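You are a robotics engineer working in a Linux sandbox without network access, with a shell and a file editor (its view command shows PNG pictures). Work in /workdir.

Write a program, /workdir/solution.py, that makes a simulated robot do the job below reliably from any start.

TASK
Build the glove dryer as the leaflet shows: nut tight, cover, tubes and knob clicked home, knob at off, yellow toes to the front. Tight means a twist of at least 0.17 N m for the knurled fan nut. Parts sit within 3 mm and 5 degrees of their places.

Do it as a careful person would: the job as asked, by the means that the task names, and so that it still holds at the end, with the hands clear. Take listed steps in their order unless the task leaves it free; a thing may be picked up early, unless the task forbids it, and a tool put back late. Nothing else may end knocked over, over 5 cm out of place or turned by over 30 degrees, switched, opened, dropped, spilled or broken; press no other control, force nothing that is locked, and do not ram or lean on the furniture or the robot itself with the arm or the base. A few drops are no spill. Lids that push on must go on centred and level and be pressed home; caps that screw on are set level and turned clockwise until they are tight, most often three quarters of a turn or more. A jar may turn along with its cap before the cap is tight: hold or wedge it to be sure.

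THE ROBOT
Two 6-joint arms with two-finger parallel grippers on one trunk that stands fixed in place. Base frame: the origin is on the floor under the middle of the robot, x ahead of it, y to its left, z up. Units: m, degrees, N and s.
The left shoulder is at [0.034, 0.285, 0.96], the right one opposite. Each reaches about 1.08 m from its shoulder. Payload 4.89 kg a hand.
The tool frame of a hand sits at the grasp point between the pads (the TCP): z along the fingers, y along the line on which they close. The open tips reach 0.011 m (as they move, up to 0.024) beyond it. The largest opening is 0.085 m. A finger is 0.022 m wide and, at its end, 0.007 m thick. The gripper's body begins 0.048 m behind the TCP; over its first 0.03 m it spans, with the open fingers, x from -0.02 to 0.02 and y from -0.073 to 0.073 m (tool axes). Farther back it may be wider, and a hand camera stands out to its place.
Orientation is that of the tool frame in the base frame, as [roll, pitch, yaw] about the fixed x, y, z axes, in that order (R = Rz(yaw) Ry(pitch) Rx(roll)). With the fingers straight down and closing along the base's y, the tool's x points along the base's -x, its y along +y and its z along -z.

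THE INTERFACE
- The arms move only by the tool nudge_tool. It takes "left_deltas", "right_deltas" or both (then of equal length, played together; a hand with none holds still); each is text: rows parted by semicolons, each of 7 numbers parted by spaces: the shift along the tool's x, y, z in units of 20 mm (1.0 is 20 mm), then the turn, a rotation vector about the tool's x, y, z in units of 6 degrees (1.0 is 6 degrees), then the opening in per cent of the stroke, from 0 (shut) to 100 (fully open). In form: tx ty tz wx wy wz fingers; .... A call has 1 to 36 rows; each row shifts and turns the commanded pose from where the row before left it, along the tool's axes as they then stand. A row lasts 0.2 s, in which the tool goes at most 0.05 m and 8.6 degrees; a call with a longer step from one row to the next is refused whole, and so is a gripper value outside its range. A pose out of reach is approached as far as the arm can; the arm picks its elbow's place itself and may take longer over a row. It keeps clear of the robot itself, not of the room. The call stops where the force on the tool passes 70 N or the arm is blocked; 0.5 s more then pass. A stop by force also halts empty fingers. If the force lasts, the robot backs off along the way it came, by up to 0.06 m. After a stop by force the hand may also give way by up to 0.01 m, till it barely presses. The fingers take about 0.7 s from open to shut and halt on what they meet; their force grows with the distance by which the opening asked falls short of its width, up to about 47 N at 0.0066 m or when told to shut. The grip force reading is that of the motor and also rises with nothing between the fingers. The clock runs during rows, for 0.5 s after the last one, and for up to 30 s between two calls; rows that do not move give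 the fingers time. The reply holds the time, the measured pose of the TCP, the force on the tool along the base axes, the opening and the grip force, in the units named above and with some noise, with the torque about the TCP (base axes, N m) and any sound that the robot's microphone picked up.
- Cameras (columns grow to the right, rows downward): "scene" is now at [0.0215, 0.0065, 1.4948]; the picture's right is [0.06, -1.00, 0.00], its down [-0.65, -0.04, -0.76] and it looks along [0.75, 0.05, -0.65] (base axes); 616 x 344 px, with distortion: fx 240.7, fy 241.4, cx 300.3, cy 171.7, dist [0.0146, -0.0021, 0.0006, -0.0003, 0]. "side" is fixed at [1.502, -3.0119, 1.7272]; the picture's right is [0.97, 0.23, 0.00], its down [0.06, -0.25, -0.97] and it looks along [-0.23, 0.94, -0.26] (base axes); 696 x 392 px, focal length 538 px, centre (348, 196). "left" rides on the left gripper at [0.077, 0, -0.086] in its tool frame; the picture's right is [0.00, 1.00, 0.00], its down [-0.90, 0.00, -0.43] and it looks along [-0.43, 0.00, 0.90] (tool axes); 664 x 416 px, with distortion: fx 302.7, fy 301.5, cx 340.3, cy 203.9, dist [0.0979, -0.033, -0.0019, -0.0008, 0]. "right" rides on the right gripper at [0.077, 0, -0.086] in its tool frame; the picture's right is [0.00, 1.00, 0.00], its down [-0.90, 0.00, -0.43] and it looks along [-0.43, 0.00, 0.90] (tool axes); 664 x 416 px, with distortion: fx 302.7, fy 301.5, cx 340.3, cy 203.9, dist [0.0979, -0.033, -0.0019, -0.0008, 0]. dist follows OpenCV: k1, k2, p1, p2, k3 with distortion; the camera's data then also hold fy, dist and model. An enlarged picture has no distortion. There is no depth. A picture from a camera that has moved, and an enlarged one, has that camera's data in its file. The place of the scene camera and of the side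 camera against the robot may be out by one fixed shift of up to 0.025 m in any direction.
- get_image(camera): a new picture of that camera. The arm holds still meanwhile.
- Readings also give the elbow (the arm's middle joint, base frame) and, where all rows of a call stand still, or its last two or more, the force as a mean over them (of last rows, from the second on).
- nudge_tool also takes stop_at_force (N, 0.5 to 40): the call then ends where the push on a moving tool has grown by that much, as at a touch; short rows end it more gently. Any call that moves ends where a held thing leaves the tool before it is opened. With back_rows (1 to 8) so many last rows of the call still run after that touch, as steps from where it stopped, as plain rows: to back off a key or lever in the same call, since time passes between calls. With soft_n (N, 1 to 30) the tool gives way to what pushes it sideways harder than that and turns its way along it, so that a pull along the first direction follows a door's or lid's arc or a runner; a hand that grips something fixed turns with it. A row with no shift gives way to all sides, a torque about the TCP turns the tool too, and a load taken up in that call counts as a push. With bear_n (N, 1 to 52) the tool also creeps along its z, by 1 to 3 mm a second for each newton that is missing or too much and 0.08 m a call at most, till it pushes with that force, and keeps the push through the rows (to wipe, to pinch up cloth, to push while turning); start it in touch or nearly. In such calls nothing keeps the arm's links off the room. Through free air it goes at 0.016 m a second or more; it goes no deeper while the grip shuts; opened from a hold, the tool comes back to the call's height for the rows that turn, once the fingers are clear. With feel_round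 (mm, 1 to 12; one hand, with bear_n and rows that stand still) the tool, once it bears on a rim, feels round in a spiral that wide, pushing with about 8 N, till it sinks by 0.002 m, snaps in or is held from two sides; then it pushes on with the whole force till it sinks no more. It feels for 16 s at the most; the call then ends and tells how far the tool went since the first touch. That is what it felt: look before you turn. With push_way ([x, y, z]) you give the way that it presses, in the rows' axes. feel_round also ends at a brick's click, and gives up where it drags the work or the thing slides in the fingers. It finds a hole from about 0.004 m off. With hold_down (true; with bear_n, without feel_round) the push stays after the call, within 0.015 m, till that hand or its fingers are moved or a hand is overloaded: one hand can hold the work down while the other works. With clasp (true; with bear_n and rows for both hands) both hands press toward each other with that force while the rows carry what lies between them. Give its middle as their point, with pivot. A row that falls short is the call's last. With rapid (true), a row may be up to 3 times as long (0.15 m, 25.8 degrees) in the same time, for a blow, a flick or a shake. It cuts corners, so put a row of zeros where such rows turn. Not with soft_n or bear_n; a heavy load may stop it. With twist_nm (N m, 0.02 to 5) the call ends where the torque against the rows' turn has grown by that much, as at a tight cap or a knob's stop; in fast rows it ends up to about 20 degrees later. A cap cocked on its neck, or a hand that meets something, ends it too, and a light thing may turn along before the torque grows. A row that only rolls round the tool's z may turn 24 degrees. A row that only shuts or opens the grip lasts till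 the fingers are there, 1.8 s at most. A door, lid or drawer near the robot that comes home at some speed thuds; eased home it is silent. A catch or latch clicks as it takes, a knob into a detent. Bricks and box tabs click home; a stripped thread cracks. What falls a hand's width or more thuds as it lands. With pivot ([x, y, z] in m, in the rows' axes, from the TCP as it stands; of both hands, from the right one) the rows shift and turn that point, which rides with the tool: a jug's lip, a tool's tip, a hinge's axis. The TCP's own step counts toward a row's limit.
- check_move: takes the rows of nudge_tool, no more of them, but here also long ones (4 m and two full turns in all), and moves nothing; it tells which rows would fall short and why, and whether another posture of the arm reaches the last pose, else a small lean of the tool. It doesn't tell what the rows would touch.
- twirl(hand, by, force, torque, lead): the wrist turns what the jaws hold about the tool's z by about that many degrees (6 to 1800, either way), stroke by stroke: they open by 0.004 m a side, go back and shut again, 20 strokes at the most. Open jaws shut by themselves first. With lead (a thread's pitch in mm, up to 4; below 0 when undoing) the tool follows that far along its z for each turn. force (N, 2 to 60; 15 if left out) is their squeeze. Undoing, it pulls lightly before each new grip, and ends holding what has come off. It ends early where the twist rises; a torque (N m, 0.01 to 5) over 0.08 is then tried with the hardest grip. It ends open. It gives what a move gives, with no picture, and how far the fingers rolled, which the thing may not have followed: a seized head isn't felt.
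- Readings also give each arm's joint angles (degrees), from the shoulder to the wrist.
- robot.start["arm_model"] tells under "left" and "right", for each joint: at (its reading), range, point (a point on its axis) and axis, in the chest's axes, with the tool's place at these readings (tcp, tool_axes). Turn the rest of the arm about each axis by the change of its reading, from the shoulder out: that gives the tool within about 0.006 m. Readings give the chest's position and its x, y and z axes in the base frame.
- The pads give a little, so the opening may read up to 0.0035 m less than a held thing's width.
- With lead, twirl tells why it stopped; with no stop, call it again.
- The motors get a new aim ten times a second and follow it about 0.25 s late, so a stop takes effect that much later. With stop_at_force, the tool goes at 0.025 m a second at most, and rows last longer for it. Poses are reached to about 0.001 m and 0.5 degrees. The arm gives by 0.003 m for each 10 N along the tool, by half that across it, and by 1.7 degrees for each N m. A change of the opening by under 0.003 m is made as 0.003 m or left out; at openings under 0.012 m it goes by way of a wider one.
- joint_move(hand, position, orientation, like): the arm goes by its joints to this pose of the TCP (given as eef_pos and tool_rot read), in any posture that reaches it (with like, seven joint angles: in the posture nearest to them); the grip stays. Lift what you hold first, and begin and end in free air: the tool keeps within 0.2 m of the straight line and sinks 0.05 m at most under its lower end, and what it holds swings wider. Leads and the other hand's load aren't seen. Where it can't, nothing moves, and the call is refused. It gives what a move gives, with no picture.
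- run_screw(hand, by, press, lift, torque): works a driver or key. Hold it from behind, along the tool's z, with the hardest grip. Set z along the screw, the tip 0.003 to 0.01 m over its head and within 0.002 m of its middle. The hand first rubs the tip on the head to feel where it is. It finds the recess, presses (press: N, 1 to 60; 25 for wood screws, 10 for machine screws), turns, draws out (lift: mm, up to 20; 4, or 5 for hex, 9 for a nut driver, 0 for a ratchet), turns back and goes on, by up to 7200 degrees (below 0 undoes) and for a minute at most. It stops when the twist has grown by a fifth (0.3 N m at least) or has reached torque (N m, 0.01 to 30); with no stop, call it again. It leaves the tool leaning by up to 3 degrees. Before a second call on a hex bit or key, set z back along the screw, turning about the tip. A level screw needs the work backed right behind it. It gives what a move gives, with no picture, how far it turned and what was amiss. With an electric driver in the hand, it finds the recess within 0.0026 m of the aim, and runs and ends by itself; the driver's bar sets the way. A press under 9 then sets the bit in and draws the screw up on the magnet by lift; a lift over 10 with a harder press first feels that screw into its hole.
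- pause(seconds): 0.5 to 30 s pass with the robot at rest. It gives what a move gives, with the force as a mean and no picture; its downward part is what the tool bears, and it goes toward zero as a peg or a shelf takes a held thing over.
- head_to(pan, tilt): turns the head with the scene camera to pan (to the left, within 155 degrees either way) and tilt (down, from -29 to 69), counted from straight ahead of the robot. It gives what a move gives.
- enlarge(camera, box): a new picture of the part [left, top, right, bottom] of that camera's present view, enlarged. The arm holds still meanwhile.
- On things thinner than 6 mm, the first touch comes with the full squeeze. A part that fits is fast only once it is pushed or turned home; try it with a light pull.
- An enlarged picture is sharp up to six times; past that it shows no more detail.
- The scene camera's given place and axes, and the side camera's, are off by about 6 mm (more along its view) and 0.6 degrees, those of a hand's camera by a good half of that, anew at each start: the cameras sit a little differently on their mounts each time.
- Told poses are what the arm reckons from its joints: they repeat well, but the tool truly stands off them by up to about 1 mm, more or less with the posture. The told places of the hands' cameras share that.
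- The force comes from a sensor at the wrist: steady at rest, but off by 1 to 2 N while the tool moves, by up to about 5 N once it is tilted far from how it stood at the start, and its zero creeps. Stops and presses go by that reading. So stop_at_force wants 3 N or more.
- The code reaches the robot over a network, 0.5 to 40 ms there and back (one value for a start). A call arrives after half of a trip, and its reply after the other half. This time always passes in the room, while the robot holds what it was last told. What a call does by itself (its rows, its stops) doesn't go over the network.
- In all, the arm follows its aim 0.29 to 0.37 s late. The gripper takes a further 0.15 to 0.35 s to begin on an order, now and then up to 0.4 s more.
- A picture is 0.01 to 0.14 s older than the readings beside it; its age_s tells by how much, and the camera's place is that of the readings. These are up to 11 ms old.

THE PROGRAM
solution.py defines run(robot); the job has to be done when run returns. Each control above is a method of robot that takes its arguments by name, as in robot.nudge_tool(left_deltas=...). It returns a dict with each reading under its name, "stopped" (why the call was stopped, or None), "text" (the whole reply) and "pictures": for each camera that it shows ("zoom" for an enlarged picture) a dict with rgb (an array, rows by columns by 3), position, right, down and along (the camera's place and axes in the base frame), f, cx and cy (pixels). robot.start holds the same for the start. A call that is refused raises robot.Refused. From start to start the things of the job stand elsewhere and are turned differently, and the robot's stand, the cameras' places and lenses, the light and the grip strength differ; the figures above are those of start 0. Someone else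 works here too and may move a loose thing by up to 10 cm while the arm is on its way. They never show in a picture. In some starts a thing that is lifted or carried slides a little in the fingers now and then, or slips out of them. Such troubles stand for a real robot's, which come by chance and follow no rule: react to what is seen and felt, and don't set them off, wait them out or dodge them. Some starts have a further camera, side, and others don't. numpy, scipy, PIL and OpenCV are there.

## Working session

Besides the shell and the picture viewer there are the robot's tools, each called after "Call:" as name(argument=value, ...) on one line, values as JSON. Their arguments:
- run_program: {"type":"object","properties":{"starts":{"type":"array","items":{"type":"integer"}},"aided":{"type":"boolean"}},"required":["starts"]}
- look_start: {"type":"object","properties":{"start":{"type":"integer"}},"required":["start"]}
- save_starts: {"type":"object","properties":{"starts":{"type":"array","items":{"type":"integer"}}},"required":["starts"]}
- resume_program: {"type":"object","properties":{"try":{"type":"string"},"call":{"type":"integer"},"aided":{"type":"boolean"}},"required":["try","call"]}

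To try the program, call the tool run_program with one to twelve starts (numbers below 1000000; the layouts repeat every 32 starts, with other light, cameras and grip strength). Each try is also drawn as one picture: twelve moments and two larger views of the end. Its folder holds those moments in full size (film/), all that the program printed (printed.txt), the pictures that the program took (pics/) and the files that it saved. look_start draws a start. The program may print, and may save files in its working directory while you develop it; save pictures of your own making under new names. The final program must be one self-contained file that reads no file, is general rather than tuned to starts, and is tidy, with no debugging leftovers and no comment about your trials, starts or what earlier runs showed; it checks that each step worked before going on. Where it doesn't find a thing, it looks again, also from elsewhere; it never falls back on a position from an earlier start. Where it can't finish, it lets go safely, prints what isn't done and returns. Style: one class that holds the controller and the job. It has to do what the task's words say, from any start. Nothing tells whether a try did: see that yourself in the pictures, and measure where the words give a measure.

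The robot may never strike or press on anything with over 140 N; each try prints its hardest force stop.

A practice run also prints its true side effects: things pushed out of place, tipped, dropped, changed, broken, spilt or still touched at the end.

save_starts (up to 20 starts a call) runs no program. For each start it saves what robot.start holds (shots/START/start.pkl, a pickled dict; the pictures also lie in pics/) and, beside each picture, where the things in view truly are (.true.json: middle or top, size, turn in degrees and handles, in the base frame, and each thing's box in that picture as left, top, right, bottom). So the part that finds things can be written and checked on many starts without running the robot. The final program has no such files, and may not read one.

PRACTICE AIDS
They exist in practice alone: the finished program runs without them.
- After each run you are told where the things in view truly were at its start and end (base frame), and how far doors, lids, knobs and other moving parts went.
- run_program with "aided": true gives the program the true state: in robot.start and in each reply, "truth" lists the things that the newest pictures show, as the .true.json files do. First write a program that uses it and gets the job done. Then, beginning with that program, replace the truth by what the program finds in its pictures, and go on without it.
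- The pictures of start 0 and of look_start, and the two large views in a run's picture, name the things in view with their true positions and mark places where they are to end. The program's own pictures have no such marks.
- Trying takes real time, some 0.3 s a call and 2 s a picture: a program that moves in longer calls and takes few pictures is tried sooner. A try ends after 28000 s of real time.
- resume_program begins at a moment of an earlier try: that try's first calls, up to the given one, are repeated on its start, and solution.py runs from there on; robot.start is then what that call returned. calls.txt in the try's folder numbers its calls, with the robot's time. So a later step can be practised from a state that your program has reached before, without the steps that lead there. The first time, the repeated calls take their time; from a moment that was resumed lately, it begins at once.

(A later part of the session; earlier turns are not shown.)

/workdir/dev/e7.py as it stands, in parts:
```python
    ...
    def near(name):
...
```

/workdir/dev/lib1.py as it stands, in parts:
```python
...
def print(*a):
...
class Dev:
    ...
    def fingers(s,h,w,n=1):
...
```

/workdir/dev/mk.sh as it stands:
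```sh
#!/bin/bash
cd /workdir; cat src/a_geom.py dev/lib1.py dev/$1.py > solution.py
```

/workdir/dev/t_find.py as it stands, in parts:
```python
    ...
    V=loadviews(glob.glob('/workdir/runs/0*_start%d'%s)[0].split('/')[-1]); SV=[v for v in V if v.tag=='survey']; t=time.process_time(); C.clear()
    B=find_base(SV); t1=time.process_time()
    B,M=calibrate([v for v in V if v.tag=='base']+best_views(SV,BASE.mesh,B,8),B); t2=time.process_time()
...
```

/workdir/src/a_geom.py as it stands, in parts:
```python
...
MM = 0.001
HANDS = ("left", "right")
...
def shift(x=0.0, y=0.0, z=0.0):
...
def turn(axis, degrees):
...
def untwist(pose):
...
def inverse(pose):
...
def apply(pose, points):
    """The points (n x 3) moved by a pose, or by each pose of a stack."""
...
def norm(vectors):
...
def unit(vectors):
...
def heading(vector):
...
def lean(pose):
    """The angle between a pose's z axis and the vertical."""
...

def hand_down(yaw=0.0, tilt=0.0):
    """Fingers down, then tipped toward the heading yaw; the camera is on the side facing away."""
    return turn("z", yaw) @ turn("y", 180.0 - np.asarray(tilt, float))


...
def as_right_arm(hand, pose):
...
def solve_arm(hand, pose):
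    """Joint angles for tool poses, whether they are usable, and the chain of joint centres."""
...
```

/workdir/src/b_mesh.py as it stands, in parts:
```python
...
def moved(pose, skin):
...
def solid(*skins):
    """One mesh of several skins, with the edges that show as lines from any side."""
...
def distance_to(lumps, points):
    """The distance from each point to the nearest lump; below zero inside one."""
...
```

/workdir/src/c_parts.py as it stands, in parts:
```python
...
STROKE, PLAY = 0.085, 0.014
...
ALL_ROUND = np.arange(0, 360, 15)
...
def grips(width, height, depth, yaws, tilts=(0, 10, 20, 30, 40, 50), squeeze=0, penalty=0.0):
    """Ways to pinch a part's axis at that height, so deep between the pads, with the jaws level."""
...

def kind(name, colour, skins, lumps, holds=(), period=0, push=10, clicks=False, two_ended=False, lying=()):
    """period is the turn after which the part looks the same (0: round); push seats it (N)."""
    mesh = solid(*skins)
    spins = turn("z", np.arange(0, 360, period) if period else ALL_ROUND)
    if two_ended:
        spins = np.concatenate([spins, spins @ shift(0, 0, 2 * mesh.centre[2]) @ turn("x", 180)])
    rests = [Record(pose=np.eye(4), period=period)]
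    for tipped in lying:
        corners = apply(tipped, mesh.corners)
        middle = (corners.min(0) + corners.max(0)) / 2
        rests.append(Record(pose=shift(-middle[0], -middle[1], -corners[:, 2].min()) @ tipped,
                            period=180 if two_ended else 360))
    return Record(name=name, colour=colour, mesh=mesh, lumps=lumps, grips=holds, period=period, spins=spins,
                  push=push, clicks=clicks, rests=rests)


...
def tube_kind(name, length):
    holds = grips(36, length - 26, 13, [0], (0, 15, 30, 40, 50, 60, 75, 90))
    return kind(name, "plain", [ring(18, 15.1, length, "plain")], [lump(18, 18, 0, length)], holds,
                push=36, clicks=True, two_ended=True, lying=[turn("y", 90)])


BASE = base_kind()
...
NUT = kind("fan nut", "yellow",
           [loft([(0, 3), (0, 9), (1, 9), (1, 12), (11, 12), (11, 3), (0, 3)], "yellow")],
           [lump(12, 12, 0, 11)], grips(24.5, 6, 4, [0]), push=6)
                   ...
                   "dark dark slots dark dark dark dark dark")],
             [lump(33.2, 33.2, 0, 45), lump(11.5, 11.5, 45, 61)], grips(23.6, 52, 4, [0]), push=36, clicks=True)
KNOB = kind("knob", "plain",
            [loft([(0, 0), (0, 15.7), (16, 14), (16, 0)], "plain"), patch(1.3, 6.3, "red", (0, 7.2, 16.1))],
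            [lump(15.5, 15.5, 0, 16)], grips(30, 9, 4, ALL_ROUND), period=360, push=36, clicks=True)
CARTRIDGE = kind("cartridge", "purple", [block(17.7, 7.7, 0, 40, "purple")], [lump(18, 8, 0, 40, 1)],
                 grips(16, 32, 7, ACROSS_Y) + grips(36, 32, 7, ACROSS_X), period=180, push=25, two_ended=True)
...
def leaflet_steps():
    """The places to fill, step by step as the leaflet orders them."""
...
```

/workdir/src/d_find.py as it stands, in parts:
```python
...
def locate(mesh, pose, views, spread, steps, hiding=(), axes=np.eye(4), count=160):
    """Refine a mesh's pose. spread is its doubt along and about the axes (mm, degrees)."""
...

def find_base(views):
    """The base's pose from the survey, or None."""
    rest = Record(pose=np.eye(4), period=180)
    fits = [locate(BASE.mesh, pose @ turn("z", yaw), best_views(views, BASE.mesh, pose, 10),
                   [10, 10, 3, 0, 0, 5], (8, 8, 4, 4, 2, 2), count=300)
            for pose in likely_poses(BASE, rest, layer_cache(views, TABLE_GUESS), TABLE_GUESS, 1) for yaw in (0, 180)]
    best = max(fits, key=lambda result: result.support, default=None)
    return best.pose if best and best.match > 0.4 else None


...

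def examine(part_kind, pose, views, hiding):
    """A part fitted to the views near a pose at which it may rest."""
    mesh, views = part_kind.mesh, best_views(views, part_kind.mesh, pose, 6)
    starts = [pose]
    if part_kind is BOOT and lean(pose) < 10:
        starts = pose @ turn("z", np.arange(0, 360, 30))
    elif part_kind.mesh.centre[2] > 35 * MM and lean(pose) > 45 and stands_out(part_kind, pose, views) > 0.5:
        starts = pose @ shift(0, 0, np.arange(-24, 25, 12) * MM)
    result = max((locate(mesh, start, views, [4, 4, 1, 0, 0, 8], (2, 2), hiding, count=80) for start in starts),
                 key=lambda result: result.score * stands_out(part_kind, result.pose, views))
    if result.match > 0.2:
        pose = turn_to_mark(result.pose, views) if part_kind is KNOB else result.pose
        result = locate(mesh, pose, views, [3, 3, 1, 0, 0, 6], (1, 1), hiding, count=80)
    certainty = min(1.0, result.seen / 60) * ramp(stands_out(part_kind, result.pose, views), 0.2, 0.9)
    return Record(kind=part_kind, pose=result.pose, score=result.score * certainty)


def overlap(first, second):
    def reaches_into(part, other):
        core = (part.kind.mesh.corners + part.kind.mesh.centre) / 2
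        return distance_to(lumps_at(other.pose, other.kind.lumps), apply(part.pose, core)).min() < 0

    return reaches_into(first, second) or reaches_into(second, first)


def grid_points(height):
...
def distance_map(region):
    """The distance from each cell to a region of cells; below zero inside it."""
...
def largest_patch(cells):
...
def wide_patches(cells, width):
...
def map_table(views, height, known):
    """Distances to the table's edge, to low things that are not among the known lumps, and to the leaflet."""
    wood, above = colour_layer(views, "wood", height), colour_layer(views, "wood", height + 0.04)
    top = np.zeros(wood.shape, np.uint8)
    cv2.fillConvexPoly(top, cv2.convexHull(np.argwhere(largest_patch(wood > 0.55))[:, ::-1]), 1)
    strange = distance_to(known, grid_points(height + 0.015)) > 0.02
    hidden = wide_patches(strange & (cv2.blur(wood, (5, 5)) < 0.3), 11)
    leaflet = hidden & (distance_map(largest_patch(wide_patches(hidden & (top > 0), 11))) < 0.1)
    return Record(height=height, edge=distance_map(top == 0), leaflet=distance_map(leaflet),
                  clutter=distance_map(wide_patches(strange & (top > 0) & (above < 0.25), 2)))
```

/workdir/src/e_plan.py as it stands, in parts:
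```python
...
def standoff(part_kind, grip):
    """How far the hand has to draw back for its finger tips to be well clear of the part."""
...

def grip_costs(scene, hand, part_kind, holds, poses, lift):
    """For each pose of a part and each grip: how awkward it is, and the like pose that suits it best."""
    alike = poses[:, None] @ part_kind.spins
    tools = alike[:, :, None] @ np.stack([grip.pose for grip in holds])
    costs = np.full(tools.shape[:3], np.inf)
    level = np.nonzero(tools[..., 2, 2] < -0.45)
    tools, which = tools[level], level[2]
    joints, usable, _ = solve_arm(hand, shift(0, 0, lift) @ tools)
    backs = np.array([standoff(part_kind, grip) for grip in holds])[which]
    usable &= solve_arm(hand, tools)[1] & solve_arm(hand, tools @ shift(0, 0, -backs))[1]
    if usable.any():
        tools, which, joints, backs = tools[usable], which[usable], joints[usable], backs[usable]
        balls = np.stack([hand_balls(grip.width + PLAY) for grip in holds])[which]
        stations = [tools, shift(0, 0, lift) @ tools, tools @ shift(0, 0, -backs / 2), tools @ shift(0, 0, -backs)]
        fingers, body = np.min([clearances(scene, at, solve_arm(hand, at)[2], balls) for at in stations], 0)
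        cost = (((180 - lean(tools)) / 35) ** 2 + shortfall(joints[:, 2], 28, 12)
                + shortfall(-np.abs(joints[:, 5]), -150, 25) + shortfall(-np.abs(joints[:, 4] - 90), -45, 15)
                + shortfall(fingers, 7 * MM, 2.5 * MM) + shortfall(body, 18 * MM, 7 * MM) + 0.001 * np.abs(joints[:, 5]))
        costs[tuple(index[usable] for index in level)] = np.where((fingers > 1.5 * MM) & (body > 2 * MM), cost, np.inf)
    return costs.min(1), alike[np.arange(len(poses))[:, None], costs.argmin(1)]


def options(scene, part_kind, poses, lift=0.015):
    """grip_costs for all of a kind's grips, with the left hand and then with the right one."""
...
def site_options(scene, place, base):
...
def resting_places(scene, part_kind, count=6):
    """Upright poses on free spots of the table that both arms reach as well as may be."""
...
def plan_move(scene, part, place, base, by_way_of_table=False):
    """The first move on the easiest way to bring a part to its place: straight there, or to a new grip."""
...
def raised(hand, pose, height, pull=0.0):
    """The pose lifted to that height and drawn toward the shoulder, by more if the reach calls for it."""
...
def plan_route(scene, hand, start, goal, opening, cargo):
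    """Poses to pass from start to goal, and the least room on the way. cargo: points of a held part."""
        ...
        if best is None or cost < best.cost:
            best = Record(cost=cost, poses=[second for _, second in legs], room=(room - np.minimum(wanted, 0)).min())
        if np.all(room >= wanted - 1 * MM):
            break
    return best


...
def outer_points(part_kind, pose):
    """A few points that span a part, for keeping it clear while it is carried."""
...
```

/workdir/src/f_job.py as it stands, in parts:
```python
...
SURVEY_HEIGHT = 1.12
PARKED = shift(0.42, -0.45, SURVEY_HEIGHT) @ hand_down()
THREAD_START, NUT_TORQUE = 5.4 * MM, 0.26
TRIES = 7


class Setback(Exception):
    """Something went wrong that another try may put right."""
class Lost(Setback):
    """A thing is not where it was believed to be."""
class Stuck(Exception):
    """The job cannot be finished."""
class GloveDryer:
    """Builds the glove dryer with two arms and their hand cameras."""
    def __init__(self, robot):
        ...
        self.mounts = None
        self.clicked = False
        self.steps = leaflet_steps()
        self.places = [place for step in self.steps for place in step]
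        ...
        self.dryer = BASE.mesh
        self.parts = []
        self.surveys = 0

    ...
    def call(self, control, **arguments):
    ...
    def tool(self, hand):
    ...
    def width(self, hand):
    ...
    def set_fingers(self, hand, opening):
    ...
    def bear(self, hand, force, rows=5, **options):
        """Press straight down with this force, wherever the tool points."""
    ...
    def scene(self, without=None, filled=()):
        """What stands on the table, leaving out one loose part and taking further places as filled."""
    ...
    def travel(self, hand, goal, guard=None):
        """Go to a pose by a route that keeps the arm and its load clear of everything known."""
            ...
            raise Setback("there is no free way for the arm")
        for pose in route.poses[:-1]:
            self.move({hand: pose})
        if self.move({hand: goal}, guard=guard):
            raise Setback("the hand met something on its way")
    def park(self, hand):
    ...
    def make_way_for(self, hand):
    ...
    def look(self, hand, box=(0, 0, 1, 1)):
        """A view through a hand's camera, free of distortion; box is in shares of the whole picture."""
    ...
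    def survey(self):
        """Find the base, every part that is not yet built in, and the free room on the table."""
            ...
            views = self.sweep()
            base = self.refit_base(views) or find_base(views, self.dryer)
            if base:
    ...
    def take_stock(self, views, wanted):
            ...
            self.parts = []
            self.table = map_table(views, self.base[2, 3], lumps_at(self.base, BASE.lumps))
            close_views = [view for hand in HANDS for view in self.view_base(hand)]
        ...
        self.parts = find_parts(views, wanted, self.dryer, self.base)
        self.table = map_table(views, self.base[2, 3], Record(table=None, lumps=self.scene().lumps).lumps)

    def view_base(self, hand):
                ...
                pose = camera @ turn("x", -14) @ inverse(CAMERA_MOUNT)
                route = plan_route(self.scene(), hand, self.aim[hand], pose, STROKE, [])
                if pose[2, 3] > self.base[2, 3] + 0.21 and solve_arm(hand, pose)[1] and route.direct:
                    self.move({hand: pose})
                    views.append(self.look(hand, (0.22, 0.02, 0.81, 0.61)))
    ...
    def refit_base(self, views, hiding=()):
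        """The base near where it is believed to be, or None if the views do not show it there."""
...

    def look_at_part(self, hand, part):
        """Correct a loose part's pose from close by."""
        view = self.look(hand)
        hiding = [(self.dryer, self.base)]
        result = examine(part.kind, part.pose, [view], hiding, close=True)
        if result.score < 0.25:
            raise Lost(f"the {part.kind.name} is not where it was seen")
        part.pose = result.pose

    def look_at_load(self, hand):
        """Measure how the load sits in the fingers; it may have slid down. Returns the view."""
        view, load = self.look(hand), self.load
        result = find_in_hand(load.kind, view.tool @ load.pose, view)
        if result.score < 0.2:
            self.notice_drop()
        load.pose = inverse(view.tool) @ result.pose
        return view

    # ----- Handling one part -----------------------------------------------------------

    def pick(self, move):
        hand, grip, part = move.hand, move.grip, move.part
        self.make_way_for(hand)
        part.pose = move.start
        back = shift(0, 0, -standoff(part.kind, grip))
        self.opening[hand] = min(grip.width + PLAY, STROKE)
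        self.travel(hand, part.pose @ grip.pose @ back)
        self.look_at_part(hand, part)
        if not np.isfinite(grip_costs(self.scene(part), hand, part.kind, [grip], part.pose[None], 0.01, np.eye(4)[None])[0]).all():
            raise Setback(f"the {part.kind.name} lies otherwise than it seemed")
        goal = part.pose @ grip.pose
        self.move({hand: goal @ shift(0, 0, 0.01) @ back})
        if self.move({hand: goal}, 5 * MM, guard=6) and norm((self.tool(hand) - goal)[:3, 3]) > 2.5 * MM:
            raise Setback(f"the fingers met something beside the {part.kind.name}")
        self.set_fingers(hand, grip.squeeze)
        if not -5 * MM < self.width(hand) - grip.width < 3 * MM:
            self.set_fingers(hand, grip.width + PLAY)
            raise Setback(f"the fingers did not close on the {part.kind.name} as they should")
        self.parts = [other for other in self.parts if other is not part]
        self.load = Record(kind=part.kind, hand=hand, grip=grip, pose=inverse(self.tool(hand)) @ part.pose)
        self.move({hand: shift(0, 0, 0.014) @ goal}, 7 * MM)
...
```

View /tmp/a.png

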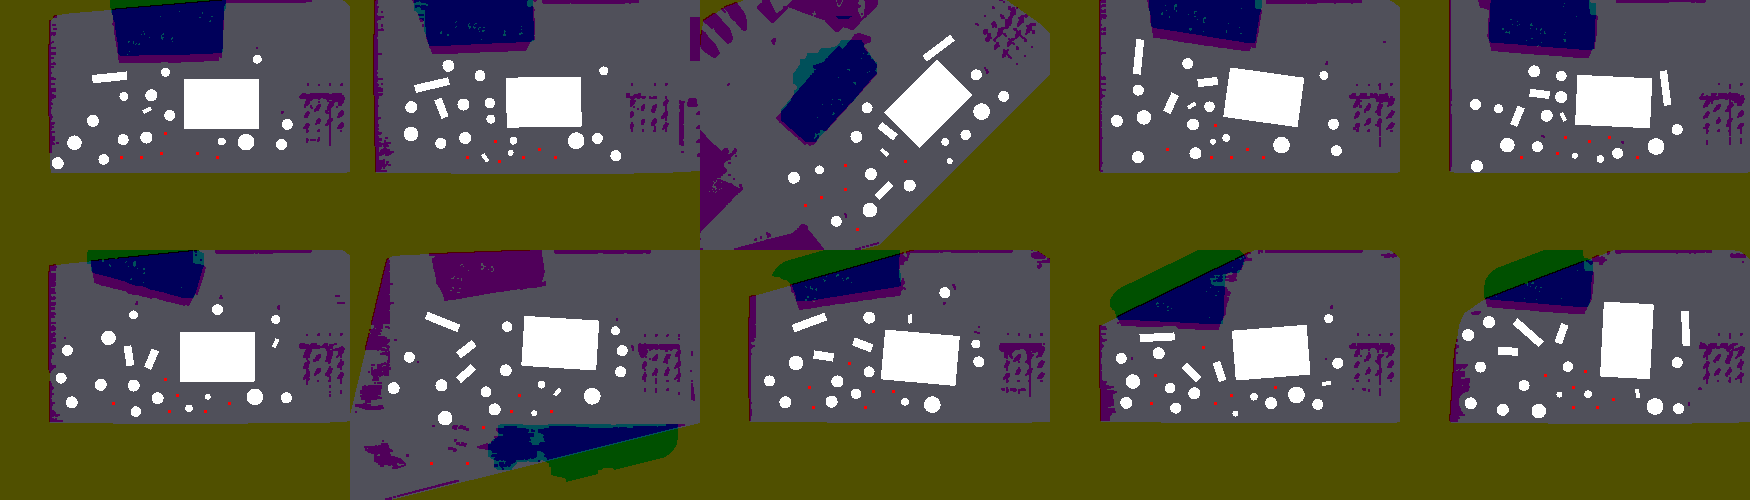

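```bash
cd /workdir; python3 - <<'E'
s=open('src/d_find.py').read()
s=s.replace('''    top = np.zeros(wood.shape, np.uint8)
    cv2.fillConvexPoly(top, cv2.convexHull(np.argwhere(largest_patch(wood > 0.55))[:, ::-1]), 1)
    strange = distance_to(known, grid_points(height + 0.015)) > 0.02
''','''    gaps = distance_to(known, grid_points(height + 0.008))
    surely_table = largest_patch(wide_patches(cv2.blur(wood, (3, 3)) > 0.7, 5)) | (gaps < -0.004)
    top, strange = np.zeros(wood.shape, np.uint8), gaps > 0.02
    cv2.fillConvexPoly(top, cv2.convexHull(np.argwhere(surely_table)[:, ::-1]), 1)
''')
s=s.replace("hidden & (distance_map(largest_patch(wide_patches(hidden & (top > 0), 11))) < 0.1)","hidden & (distance_map(largest_patch(wide_patches(hidden & (top > 0), 7))) < 0.15)")
s=s.replace('''def find_base(views):
    """The base's pose from the survey, or None."""''','''def find_base(views, dryer):
    """The base, with what is built onto it so far, in the views of a survey; None if it is not seen."""''')
s=s.replace("fits = [locate(BASE.mesh, pose @","fits = [locate(dryer, pose @")
s=s.replace("return best.pose if best and best.match > 0.4 else None","return best if best and best.support > 0.25 else None")
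s=s.replace('''def overlap(first''','''def find_in_hand(part_kind, pose, view):
    """A held part, which may have slid down or swung round between the pads."""
    axes = np.eye(4)
    across = unit(np.cross(view.tool[:3, 1], pose[:3, 2]))
    axes[:3, :3] = np.stack([across, np.cross(pose[:3, 2], across), pose[:3, 2]], -1)
    spread = [2, 0.8, 3, 0.6, 3, 3 if part_kind.period else 0]

    def best_of(starts):
        fits = [locate(part_kind.mesh, start, [view], spread, (2, 2, 1, 1), axes=axes, count=200) for start in starts]
        return max(fits, key=lambda result: result.score)

    slid = pose @ shift(0, 0, -np.arange(0, min(0.036, 1.6 * part_kind.mesh.centre[2]), 0.007))
    best = best_of(slid)
    if best.score < 0.4:
        swings = view.tool @ turn("y", [-30, -20, -10, 10, 20, 30]) @ inverse(view.tool)
        best = max(best, best_of((swings[:, None] @ slid[::2]).reshape(-1, 4, 4)), key=lambda result: result.score)
    return best


def find_at_place(place, base, views, hiding, lifts=(0,)):
    """A part at its place on the base or so far above it, with how far it is off (m, degrees)."""
    mesh, pose = place.kind.mesh, base @ place.pose
    spread = [1.5, 1.5, 2, 2, 2, 5 if place.kind.period else 0]
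    best = max((locate(mesh, pose @ shift(0, 0, lift), views, spread, (2, 2, 1, 1), hiding, count=200) for lift in lifts),
               key=lambda result: result.score)
    best.off = norm(np.subtract(*apply(np.stack([best.pose, pose]), [mesh.centre]))[0])
    best.turned = norm(untwist(inverse(pose) @ best.pose)[3:])
    return best


def overlap(first''')
s=s.replace('''def examine(part_kind, pose, views, hiding):
    """A part fitted to the views near a pose at which it may rest."""''','''def examine(part_kind, pose, views, hiding):
    """A part fitted to the views of a survey, near a pose at which it may rest."""''')
open('src/d_find.py','w').write(s)

s=open('src/c_parts.py').read()
s=s.replace('''period=0, push=10, clicks=False, two_ended=False, lying=()):
    """period is the turn after which the part looks the same (0: round); push seats it (N)."""''','''period=0, push=10, presses=(), two_ended=False, lying=()):
    """A kind of part. It looks the same after a turn by period (0: it is round), and push (N) seats it.

    A part that has to click home has presses: ways to set the finger tips on its top.
    """''')
s=s.replace("push=push, clicks=clicks, rests=rests","push=push, presses=presses, rests=rests")
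s=s.replace("push=36, clicks=True, two_ended=True","push=37, presses=grips(26, length + 4, 4, [0]), two_ended=True")
s=s.replace("grips(23.6, 52, 4, [0]), push=36, clicks=True)","grips(23.6, 52, 4, [0]),\n             push=37, presses=grips(0, 65, 4, [0]))")
s=s.replace("period=360, push=36, clicks=True)","period=360,\n            push=44, presses=grips(0, 20, 4, ALL_ROUND))")
open('src/c_parts.py','w').write(s)

s=open('src/e_plan.py').read()
s=s.replace('''def grip_costs(scene, hand, part_kind, holds, poses, lift):''','''def grip_costs(scene, hand, part_kind, holds, poses, lift, as_it_is=False):''')
s=s.replace("alike = poses[:, None] @ part_kind.spins\n","alike = poses[:, None] @ part_kind.spins[:1 if as_it_is else None]\n")
s=s.replace('''best = Record(cost=cost, poses=[second for _, second in legs], room=(room - np.minimum(wanted, 0)).min())''','''best = Record(cost=cost, vias=route[1:-1], room=(room - np.minimum(wanted, 0)).min())''')
s=s.replace("        if np.all(room >= wanted - 1 * MM):\n            break\n","        if np.all(room >= np.maximum(wanted - 1 * MM, 0)):\n            break\n")
open('src/e_plan.py','w').write(s)

s=open('src/f_job.py').read()
s=s.replace('''        for pose in route.poses[:-1]:
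            self.move({hand: pose})
''','''        for pose in route.vias:
            if not np.allclose(pose, self.aim[hand], atol=2 * MM) and not np.allclose(pose, goal):
                self.move({hand: pose})
''')
s=s.replace("TRIES = 7\n","")
s=s.replace("find_base(views, self.dryer)","find_base(views, self.dryer)")
s=s.replace("Record(table=None, lumps=self.scene().lumps).lumps","self.scene().lumps")
s=s.replace("            self.parts = []\n            self.table = map_table","            self.table = map_table")
s=s.replace('''                route = plan_route(self.scene(), hand, self.aim[hand], pose, STROKE, [])
                if pose[2, 3] > self.base[2, 3] + 0.21 and solve_arm(hand, pose)[1] and route.direct:
''','''                if (pose[2, 3] > self.base[2, 3] + 0.21 and solve_arm(hand, pose)[1]
                        and not plan_route(self.scene(), hand, self.aim[hand], pose, STROKE, []).vias):
''')
i=s.index('    def look_at_part')
s=s[:i]+'''    def look_at_part(self, hand, part):
        """Correct a loose part's pose from close by."""
        mesh, views, hiding = part.kind.mesh, [self.look(hand)], [(self.dryer, self.base)]
        tipped = 3 if part.pose[2, 3] > self.base[2, 3] + 0.05 else 0
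        yaw = 3 if part.kind.period or lean(part.pose) > 45 else 0
        result = locate(mesh, part.pose, views, [3, 3, 0.4 + tipped, tipped, tipped, yaw], (2, 2, 1, 1), hiding, count=200)
        if result.score < 0.3:
            raise Lost(f"the {part.kind.name} is not where it was seen")
        part.pose = result.pose

    # ----- Handling one part -----------------------------------------------------------

    def pick(self, move):
        hand, grip, part = move.hand, move.grip, move.part
        self.make_way_for(hand)
        part.pose = move.start
        back = standoff(part.kind, grip)
        self.opening[hand] = min(grip.width + PLAY, STROKE)
        self.travel(hand, part.pose @ grip.pose @ shift(0, 0, -back))
        self.look_at_part(hand, part)
        if np.isinf(grip_costs(self.scene(part), hand, part.kind, [grip], part.pose[None], 0.01, True)[0]).all():
            raise Setback(f"the {part.kind.name} lies otherwise than it seemed")
        goal = part.pose @ grip.pose
        self.move({hand: goal @ shift(0, 0, 0.012 - back)})
        if self.move({hand: goal}, 5 * MM, guard=6) and norm((self.tool(hand) - goal)[:3, 3]) > 2.5 * MM:
            raise Lost(f"the fingers met something at the {part.kind.name}")
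        self.set_fingers(hand, grip.squeeze)
        if not -5 * MM < self.width(hand) - grip.width < 3 * MM:
            self.set_fingers(hand, grip.width + PLAY)
            raise Lost(f"the fingers did not close on the {part.kind.name} as they should")
        self.parts = [other for other in self.parts if other is not part]
        self.load = Record(kind=part.kind, hand=hand, grip=grip, pose=inverse(self.tool(hand)) @ part.pose)
        lift = 0.035 if part.pose[2, 3] > self.base[2, 3] + 0.05 else 0.014
        self.move({hand: raised(hand, goal, goal[2, 3] + lift)}, 7 * MM)

    def bring_over(self, hand, end, height):
        """Carry the load to that height over the pose end, and see there how it sits in the fingers."""
        load = self.load
        goal = end @ inverse(load.pose)
        self.travel(hand, raised(hand, goal, goal[2, 3] + height))
        view = self.look(hand)
        result = find_in_hand(load.kind, view.tool @ load.pose, view)
        if result.score < 0.2:
            raise Setback(f"the {load.kind.name} is not seen in the fingers")
        load.pose = inverse(view.tool) @ result.pose
        return view

    def tool_for(self, hand, end, lift):
        """The tool's pose that puts the load, as it now sits in the fingers, at the pose end or a like one."""
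        grip = Record(pose=inverse(self.load.pose), width=self.load.grip.width)
        for as_it_is in (True, False):
            costs, alike = grip_costs(self.scene(), hand, self.load.kind, [grip], end[None], lift, as_it_is)
            if np.isfinite(costs).all():
                return alike[0, 0] @ grip.pose
        raise Setback(f"the {self.load.kind.name} sits awkwardly in the fingers")

    def let_go(self, hand):
        """Open the fingers and draw back. Returns the part as it is left."""
        load, self.load = self.load, None
        part = Record(kind=load.kind, pose=self.tool(hand) @ load.pose)
        self.set_fingers(hand, load.grip.width + PLAY)
        self.aim[hand] = self.tool(hand)
        self.move({hand: self.aim[hand] @ shift(0, 0, -standoff(load.kind, load.grip))}, 0.012)
        return part

    def set_down(self, hand, end):
        """Stand the load on the table, to take it anew from there."""
        self.bring_over(hand, end, 0.04)
        goal = self.tool_for(hand, end, 0.008)
        self.travel(hand, shift(0, 0, 0.008) @ goal, guard=6)
        self.move({hand: shift(0, 0, -0.003) @ goal}, 1.2 * MM, guard=3.5)
        part = self.let_go(hand)
        part.pose[2, 3] = end[2, 3]
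        self.parts.append(Record(kind=part.kind, pose=shift(*part.pose[:3, 3]) @ level(part.pose)))

    def install(self, hand, place, end):
        """Put the load in its place, seat it, and check that it sits there."""
        part_kind, end = place.kind, inverse(self.base) @ end
        view = self.bring_over(hand, self.base @ end, place.travel + 0.035)
        base = self.refit_base([view], [(part_kind.mesh, view.tool @ self.load.pose)])
        if not base:
            raise Lost("the base is not where it was")
        self.base = base.pose
        goal = self.tool_for(hand, self.base @ end, place.travel + 0.005)
        self.travel(hand, shift(0, 0, place.travel + 0.005) @ goal, guard=6)
        self.clicked = False
        if part_kind is NUT:
            self.insert(hand, shift(0, 0, THREAD_START) @ goal, place.travel - THREAD_START)
            self.tighten(hand, goal)
        else:
            self.insert(hand, goal, place.travel)
        self.let_go(hand)
        if part_kind.presses and not self.clicked:
            self.press_home(hand, place)
        self.check(hand, place)

    def insert(self, hand, goal, travel):
        """Lower the load to the goal, feeling for the way in where it catches, and push it home."""
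        def short_by():
            return self.tool(hand)[2, 3] - goal[2, 3]

        part_kind = self.load.kind
        self.move({hand: shift(0, 0, -1 * MM) @ goal}, 1.5 * MM, guard=4)
        for _ in range(2):
            rubs = part_kind is CARTRIDGE and short_by() < travel - 2.5 * MM
            if 3 * MM < short_by() < travel + 4 * MM and not rubs:
                self.bear(hand, 10, 3, feel_round=4)
        if short_by() > (travel - 2.5 * MM if part_kind is CARTRIDGE or part_kind.presses else 3 * MM):
            self.move({hand: shift(0, 0, travel + 0.008) @ goal if short_by() < travel else shift(0, 0, 0.008) @ self.aim[hand]}, 5 * MM)
            raise Setback(f"the {part_kind.name} does not go in")
        for force in sorted({min(force, part_kind.push) for force in (15, 26, 37, 44)}):
            if not self.clicked:
                self.bear(hand, force)

    def tighten(self, hand, goal):
        """Run the nut down its thread until it resists with more than the twist asked for."""
        for _ in range(5):
            reply = self.call("twirl", hand=hand, by=900, force=20, torque=NUT_TORQUE, lead=1.0)
            self.aim[hand], self.opening[hand] = self.tool(hand), self.width(hand)
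            if "rose to the torque" in (reply["stopped"] or ""):
                return
        raise Stuck("the fan nut does not get tight")

    def press_home(self, hand, place):
        """Press on a part's top with the finger tips until it clicks."""
        presses, pose = place.kind.presses, self.base @ place.pose
        costs, alike = grip_costs(self.scene(), hand, place.kind, presses, pose[None], 0.015)
        best = np.argmin(costs[0])
        if np.isfinite(costs[0, best]):
            goal = alike[0, best] @ presses[best].pose
            scene_part = Record(kind=place.kind, pose=pose)
            self.parts.append(scene_part)
            try:
                self.set_fingers(hand, presses[best].width)
                self.travel(hand, shift(0, 0, 0.014) @ goal)
            finally:
                self.parts.pop()
            self.move({hand: shift(0, 0, -4 * MM) @ goal}, 2 * MM, guard=4)
            for force in (20, 32, 42, 51):
                if not self.clicked:
                    self.bear(hand, force)
            self.move({hand: shift(0, 0, 0.008) @ self.aim[hand]}, 4 * MM)
            self.opening[hand] = 0.05
            self.move({hand: self.aim[hand] @ shift(0, 0, -0.04)}, 0.012)

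    def check(self, hand, place):
        """Count a place as filled if its part is seen to sit there; else the part is loose again."""
        part_kind, views, hiding = place.kind, [self.look(hand)], [(self.dryer, self.base)]
        found = find_at_place(place, self.base, views, hiding, np.arange(0, place.travel + 0.004, 0.006))
        if found.score < 0.25:
            raise Lost(f"the {part_kind.name} is not seen at its place")
        if found.off > 2.6 * MM or found.turned > 4.2 or (part_kind.presses and not self.clicked):
            self.parts.append(Record(kind=part_kind, pose=found.pose))
            raise Setback(f"the {part_kind.name} does not sit right")
        place.filled = True
        self.dryer = solid(self.dryer.skin, moved(place.pose, part_kind.mesh.skin))

    # ----- The job ---------------------------------------------------------------------

    def most_hemmed_in(self, places):
        """Of the open places, the one that would be hardest to get at once the others are filled."""
        def loss(place):
            now, later = (site_options(self.scene(filled=filled), place, self.base)[0].min()
                          for filled in ([], [other for other in places if other is not place]))
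            return min(later, 50) - 0.9 * min(now, 50)

        return max(places, key=loss) if len(places) > 1 else places[0]

    def rescue_move(self, places):
        """A move that fetches a part which would be hard to reach once these places are filled, or None."""
        for part in self.parts:
            if norm((part.pose - self.base)[:2, 3]) < 0.35:
                now, later = (options(self.scene(part, filled), part.kind, part.pose[None])[0].min()
                              for filled in ([], places))
                if later > now + 4:
                    place = next(place for place in self.places if place.kind is part.kind and not place.filled)
                    move = plan_move(self.scene(part), part, place, self.base, by_way_of_table=True)
                    if np.isfinite(move.cost):
                        return move
        return None

    def next_move(self, step):
        places = [place for place in step if not place.filled]
        place = self.most_hemmed_in(places)
        moves = [plan_move(self.scene(part), part, place, self.base) for part in self.parts if part.kind is place.kind]
        if not moves:
            raise Lost(f"no {place.kind.name} is in sight")
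        best = min(moves, key=lambda move: move.cost)
        if np.isinf(best.cost):
            raise Lost(f"no {place.kind.name} can be brought to its place")
        return best.place and self.rescue_move([place]) or best

    def carry_out(self, move):
        self.pick(move)
        if move.place:
            self.install(move.hand, move.place, move.end)
        else:
            self.set_down(move.hand, move.end)

    def free_hands(self):
        """After a setback: stand the load on the table, or draw an empty hand back from what it is near."""
        if not self.load:
            for hand in HANDS:
                if self.aim[hand][2, 3] < SURVEY_HEIGHT - 0.06:
                    self.move({hand: self.aim[hand] @ shift(0, 0, -0.05)}, 0.012)
            return
        load, hand = self.load, self.load.hand
        grip = Record(pose=inverse(load.pose), width=load.grip.width)
        spots = resting_places(self.scene(), load.kind)
        costs, alike = grip_costs(self.scene(), hand, load.kind, [grip], spots, 0.015)
        self.set_down(hand, alike[np.argmin(costs), 0])

    def do_step(self, step):
        lost = False
        for _ in range(6 + 4 * len(step)):
            try:
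                if self.load or self.shaken:
                    self.shaken = False
                    self.free_hands()
                if lost:
                    self.survey()
                    lost = False
                self.carry_out(self.next_move(step))
            except Setback as setback:
                print("trying again:", setback)
                self.shaken, lost = True, lost or isinstance(setback, Lost)
            if all(place.filled for place in step):
                return
        raise Stuck("too many tries have failed")

    def build(self):
        try:
            self.survey()
            for step in self.steps:
                self.do_step(step)
            for hand in HANDS:
                self.park(hand)
            print("the glove dryer is built")
        except (Stuck, Setback, self.robot.Refused) as reason:
            print(f"stopped, as {reason}; not built in:", ", ".join(place.kind.name for place in self.places if not place.filled))


def run(robot):
    GloveDryer(robot).build()
'''
s=s.replace("        self.clicked = False\n        self.steps","        self.clicked = self.shaken = False\n        self.steps")
open('src/f_job.py','w').write(s)
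s=open('src/a_geom.py').read()
s=s.replace('''def hand_down(''','''def level(pose):
    """The pose's turn without its lean."""
    return turn("z", heading(pose[:3, 0])) @ turn("x", 180 * (pose[2, 2] < 0))


def hand_down(''')
open('src/a_geom.py','w').write(s)
s=open('dev/t_find.py').read()
s=s.replace("find_base(SV)","find_base(SV,BASE.mesh).pose")
open('dev/t_find.py','w').write(s)
E
rm dev/table*.pkl; python3 dev/t_plan.py
cat > dev/t_job.py <<'E'
exec(open('/workdir/dev/t_plan.py').read().rsplit("if __name__",1)[0])
def dry(s,B,P,T,routes=True):
    j=GloveDryer.__new__(GloveDryer); j.steps=leaflet_steps(); j.places=[p for st in j.steps for p in st]; j.base=B; j.parts=P; j.table=T; j.load=None
    aim={h:as_right_arm(h,PARKED) for h in HANDS}; out=[]; t=time.process_time(); n=0
    for step in j.steps:
        for _ in range(16):
            if all(p.filled for p in step): break
            try: m=j.next_move(step)
            except Setback as e:
                out.append('\n  FAIL %s %s\n'%(e,[p.pose[:2,3].round(2) for p in j.parts if p.kind is j.most_hemmed_in([q for q in step if not q.filled]).kind])); pl=j.most_hemmed_in([q for q in step if not q.filled]); pl.filled=True
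                c=[p for p in j.parts if p.kind is pl.kind]
                if c: j.parts=[p for p in j.parts if p is not c[0]]
                continue
            a,b=m.start@m.grip.pose,m.end@m.grip.pose; k=m.part.kind; back=shift(0,0,-standoff(k,m.grip)); n+=1; rr=''
            sc=j.scene(m.part); ca=grip_costs(sc,m.hand,k,[m.grip],m.start[None],.015,True)[0].min(); cb=grip_costs(sc,m.hand,k,[m.grip],m.end[None],m.place.travel+.006 if m.place else .015,True)[0].min()
            if routes:
                r1=plan_route(j.scene(),m.hand,aim[m.hand],a@back,m.grip.width+PLAY,[]); cg=outer_points(k,inverse(m.grip.pose)); tr=m.place.travel if m.place else .003
                hv=raised(m.hand,b,b[2,3]+tr+.035); r2=plan_route(sc,m.hand,raised(m.hand,a,a[2,3]+.014),hv,m.grip.width,cg); r3=plan_route(sc,m.hand,hv,shift(0,0,tr+.005)@b,m.grip.width,cg)
                rr=''.join(' R%d:%.0f/%.1f'%(i,r.room*1e3,r.cost) for i,r in enumerate((r1,r2,r3)) if r.room<.002 or r.cost>1.8)
                aim={h:as_right_arm(h,PARKED) for h in HANDS}; aim[m.hand]=b@back
            out.append('%s%s %s%.0f:%.0f>%.0f:%.0f%s'%(k.name[-3:] if k is NUT else k.name[:4],'' if m.place else '~',m.hand[0].upper(),180-lean(a),ca,180-lean(b),cb,rr))
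            j.parts=[p for p in j.parts if p is not m.part]
            if m.place: m.place.filled=True
            else: j.parts.append(Record(kind=k,pose=m.end))
    print(s,'moves',n,'t %.0f'%(time.process_time()-t),', '.join(out),flush=True)
if __name__=='__main__':
    for s in [int(a) for a in sys.argv[1:]]: dry(s,*load(s))
E
python3 dev/t_job.py 128 129 130 132 133 & python3 dev/t_job.py 135 142 146 147 157 > /tmp/o2; wait; cat /tmp/o2
```

```text
128 moves 24 t 8 fan R10:0>10:0, nut R0:0>0:0, filt L30:1>30:1, cove R0:0>0:0, cart R10:1>10:0, knob R10:0>10:0, coll R10:0>10:0, coll~ L0:0>0:0, coll R0:0>0:0, coll~ L0:0>0:0, coll R0:0>0:0, coll L10:0>10:0, long R30:1>30:1, long~ L30:1>60:3, long R15:0>15:0, shor~ L0:0>0:0, shor R0:0>0:0, shor L30:1>30:1, glov R0:0>0:0, glov~ L10:0>10:0, glov R0:0>0:0, boot R20:0>20:0, boot~ L0:0>0:0, boot R10:0>10:0
129 moves 19 t 7 fan L20:1>20:0, nut R0:0>0:0, filt L20:0>20:0, cove R10:0>10:0, cart R20:0>20:0, knob R0:0>0:0, coll L20:0>20:0, coll R10:0>10:0, coll L20:0>20:1, coll L20:0>20:0, long R30:1>30:1, long L30:1>60:3, shor R15:0>15:0, shor L30:1>60:3, glov R0:0>0:0, glov L30:1>30:1, boot L30:1>30:1, boot~ R0:0>0:0, boot R20:0>20:0
130 moves 15 t 7 fan R0:0>0:0, nut R0:0>0:0, filt R0:0>0:0, cove R0:0>0:0, cart R10:0>10:0, knob R10:0>10:0, coll R10:0>10:0, coll R0:0>0:0, coll R0:0>0:0, coll R10:0>10:0, long R15:0>15:1, shor L40:1>50:2, 
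  FAIL no short tube can be brought to its place [array([ 0.75, -0.08])]
, 
  FAIL no long tube can be brought to its place [array([ 1.15, -0.31])]
, glov R0:0>0:0, glov R20:0>20:0, boot R30:1>30:1, 
  FAIL no boot nozzle can be brought to its place [array([ 1.  , -0.41])]

132 moves 19 t 7 fan R10:0>10:0, nut R0:0>0:0, filt~ L0:0>0:0, filt R0:0>0:0, cove R10:0>10:0, cart R20:0>20:0, knob R0:0>0:0, coll R20:0>20:1, coll R10:0>10:0, coll L10:0>10:0, coll~ L0:0>0:0, coll R0:0>0:0, long R30:1>30:1, 
  FAIL no long tube can be brought to its place [array([1.  , 0.35])]
, shor L40:2>50:2, 
  FAIL no short tube can be brought to its place [array([0.97, 0.03])]
, glov R0:0>0:0, glov L30:1>30:1, boot R30:1>30:1, boot~ L0:0>0:0, boot R10:0>10:0
133 moves 18 t 8 fan L30:4>30:1, nut R0:0>0:0, filt R10:1>10:0, cove R0:0>0:0, cart R10:0>10:0, knob R0:0>0:0, coll R20:1>20:0, coll R20:1>20:0, coll L10:0>10:0, coll~ L20:0>20:0, coll R0:0>0:0, long L40:1>40:1, 
  FAIL no long tube can be brought to its place [array([ 0.88, -0.37])]
, shor L40:2>50:2, shor L40:1>50:2, glov R0:0>0:0, glov L20:0>20:1, boot R30:1>30:1, boot R10:0>10:0
135 moves 21 t 6 fan R0:0>0:0, nut R0:0>0:0, filt L30:1>30:1, cove R0:0>0:0, cart R10:0>10:0, knob R0:0>0:0, coll R10:0>10:0, coll R10:0>10:0, coll L10:0>10:0, coll~ L0:0>0:0, coll R0:0>0:0, long R15:0>15:0, long~ L30:1>30:1, long R15:0>15:0, shor L30:2>60:3, shor R40:1>50:2, glov R0:0>0:0, glov~ L0:0>0:0, glov R0:0>0:0, boot~ L0:0>0:0, boot R20:0>20:0, 
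  FAIL no boot nozzle can be brought to its place [array([ 1.06, -0.17])]

142 moves 20 t 6 fan L40:2>40:1, 
  FAIL no fan nut can be brought to its place [array([ 0.64, -0.04])]
, filt R10:0>10:0, cove R10:0>10:0, knob R20:0>20:1, cart R0:0>0:0, coll R30:1>30:1, coll R10:0>10:0, coll L10:0>10:0, coll~ L0:0>0:0, coll R0:0>0:0, shor L40:1>50:2, shor~ L40:1>50:2, shor R15:0>15:0, long R15:0>15:0, long L40:3>50:2, glov R20:0>20:0, glov R30:1>30:3, boot R10:0>10:0, boot~ L0:0>0:0, boot R0:0>0:0
146 moves 17 t 7 fan R0:0>0:0, nut R0:0>0:0, filt L30:1>30:1, cove R0:0>0:0, 
  FAIL no cartridge can be brought to its place [array([ 1.02, -0.14])]
, knob R0:0>0:0, coll R10:0>10:0, coll R0:0>0:0, coll L10:0>10:0, coll L40:3>40:2, long R15:0>15:0, shor L40:1>50:2, long~ L40:1>50:2, long R0:0>0:0, 
  FAIL no short tube can be brought to its place [array([0.9 , 0.01])]
, glov R0:0>0:0, glov R10:1>10:0, boot~ L0:0>0:0, boot R20:0>20:0, 
  FAIL no boot nozzle can be brought to its place [array([ 1.13, -0.28])]

147 moves 21 t 8 fan R10:0>10:0, nut R0:0>0:0, filt~ L0:0>0:0, filt R0:0>0:0, cove R0:0>0:0, cart R10:0>10:0, knob R0:0>0:0, coll R10:0>10:0, coll R10:0>10:0, coll R30:1>30:1, coll L10:0>10:0, long R15:1>15:0, long~ L30:5>60:3, long R15:0>15:0, shor L40:1>50:2, 
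  FAIL no short tube can be brought to its place [array([0.77, 0.01])]
, glov R0:0>0:0, glov R0:0>0:0, boot~ R0:0>0:0, boot R20:0>20:0, boot~ L0:0>0:0, boot R10:0>10:0
157 moves 20 t 8 fan R10:0>10:0, nut R0:0>0:1, filt R10:0>10:0, cove R10:0>10:0, knob R10:0>10:1, cart R0:0>0:0, coll R30:1>30:2, coll~ L0:0>0:0, coll R20:0>20:1, coll~ L10:0>10:0, coll R0:0>0:0, coll L20:0>20:0, shor R40:5>50:2, long~ L40:1>50:2, long R30:1>30:1, 
  FAIL no long tube can be brought to its place [array([ 0.91, -0.45])]
, shor L30:1>60:3, glov R40:1>40:1, 
  FAIL no boot nozzle can be brought to its place [array([ 0.66, -0.42]), array([0.83, 0.38])]
, glov R0:0>0:0, boot~ L10:2>10:0, boot R0:0>0:0
```

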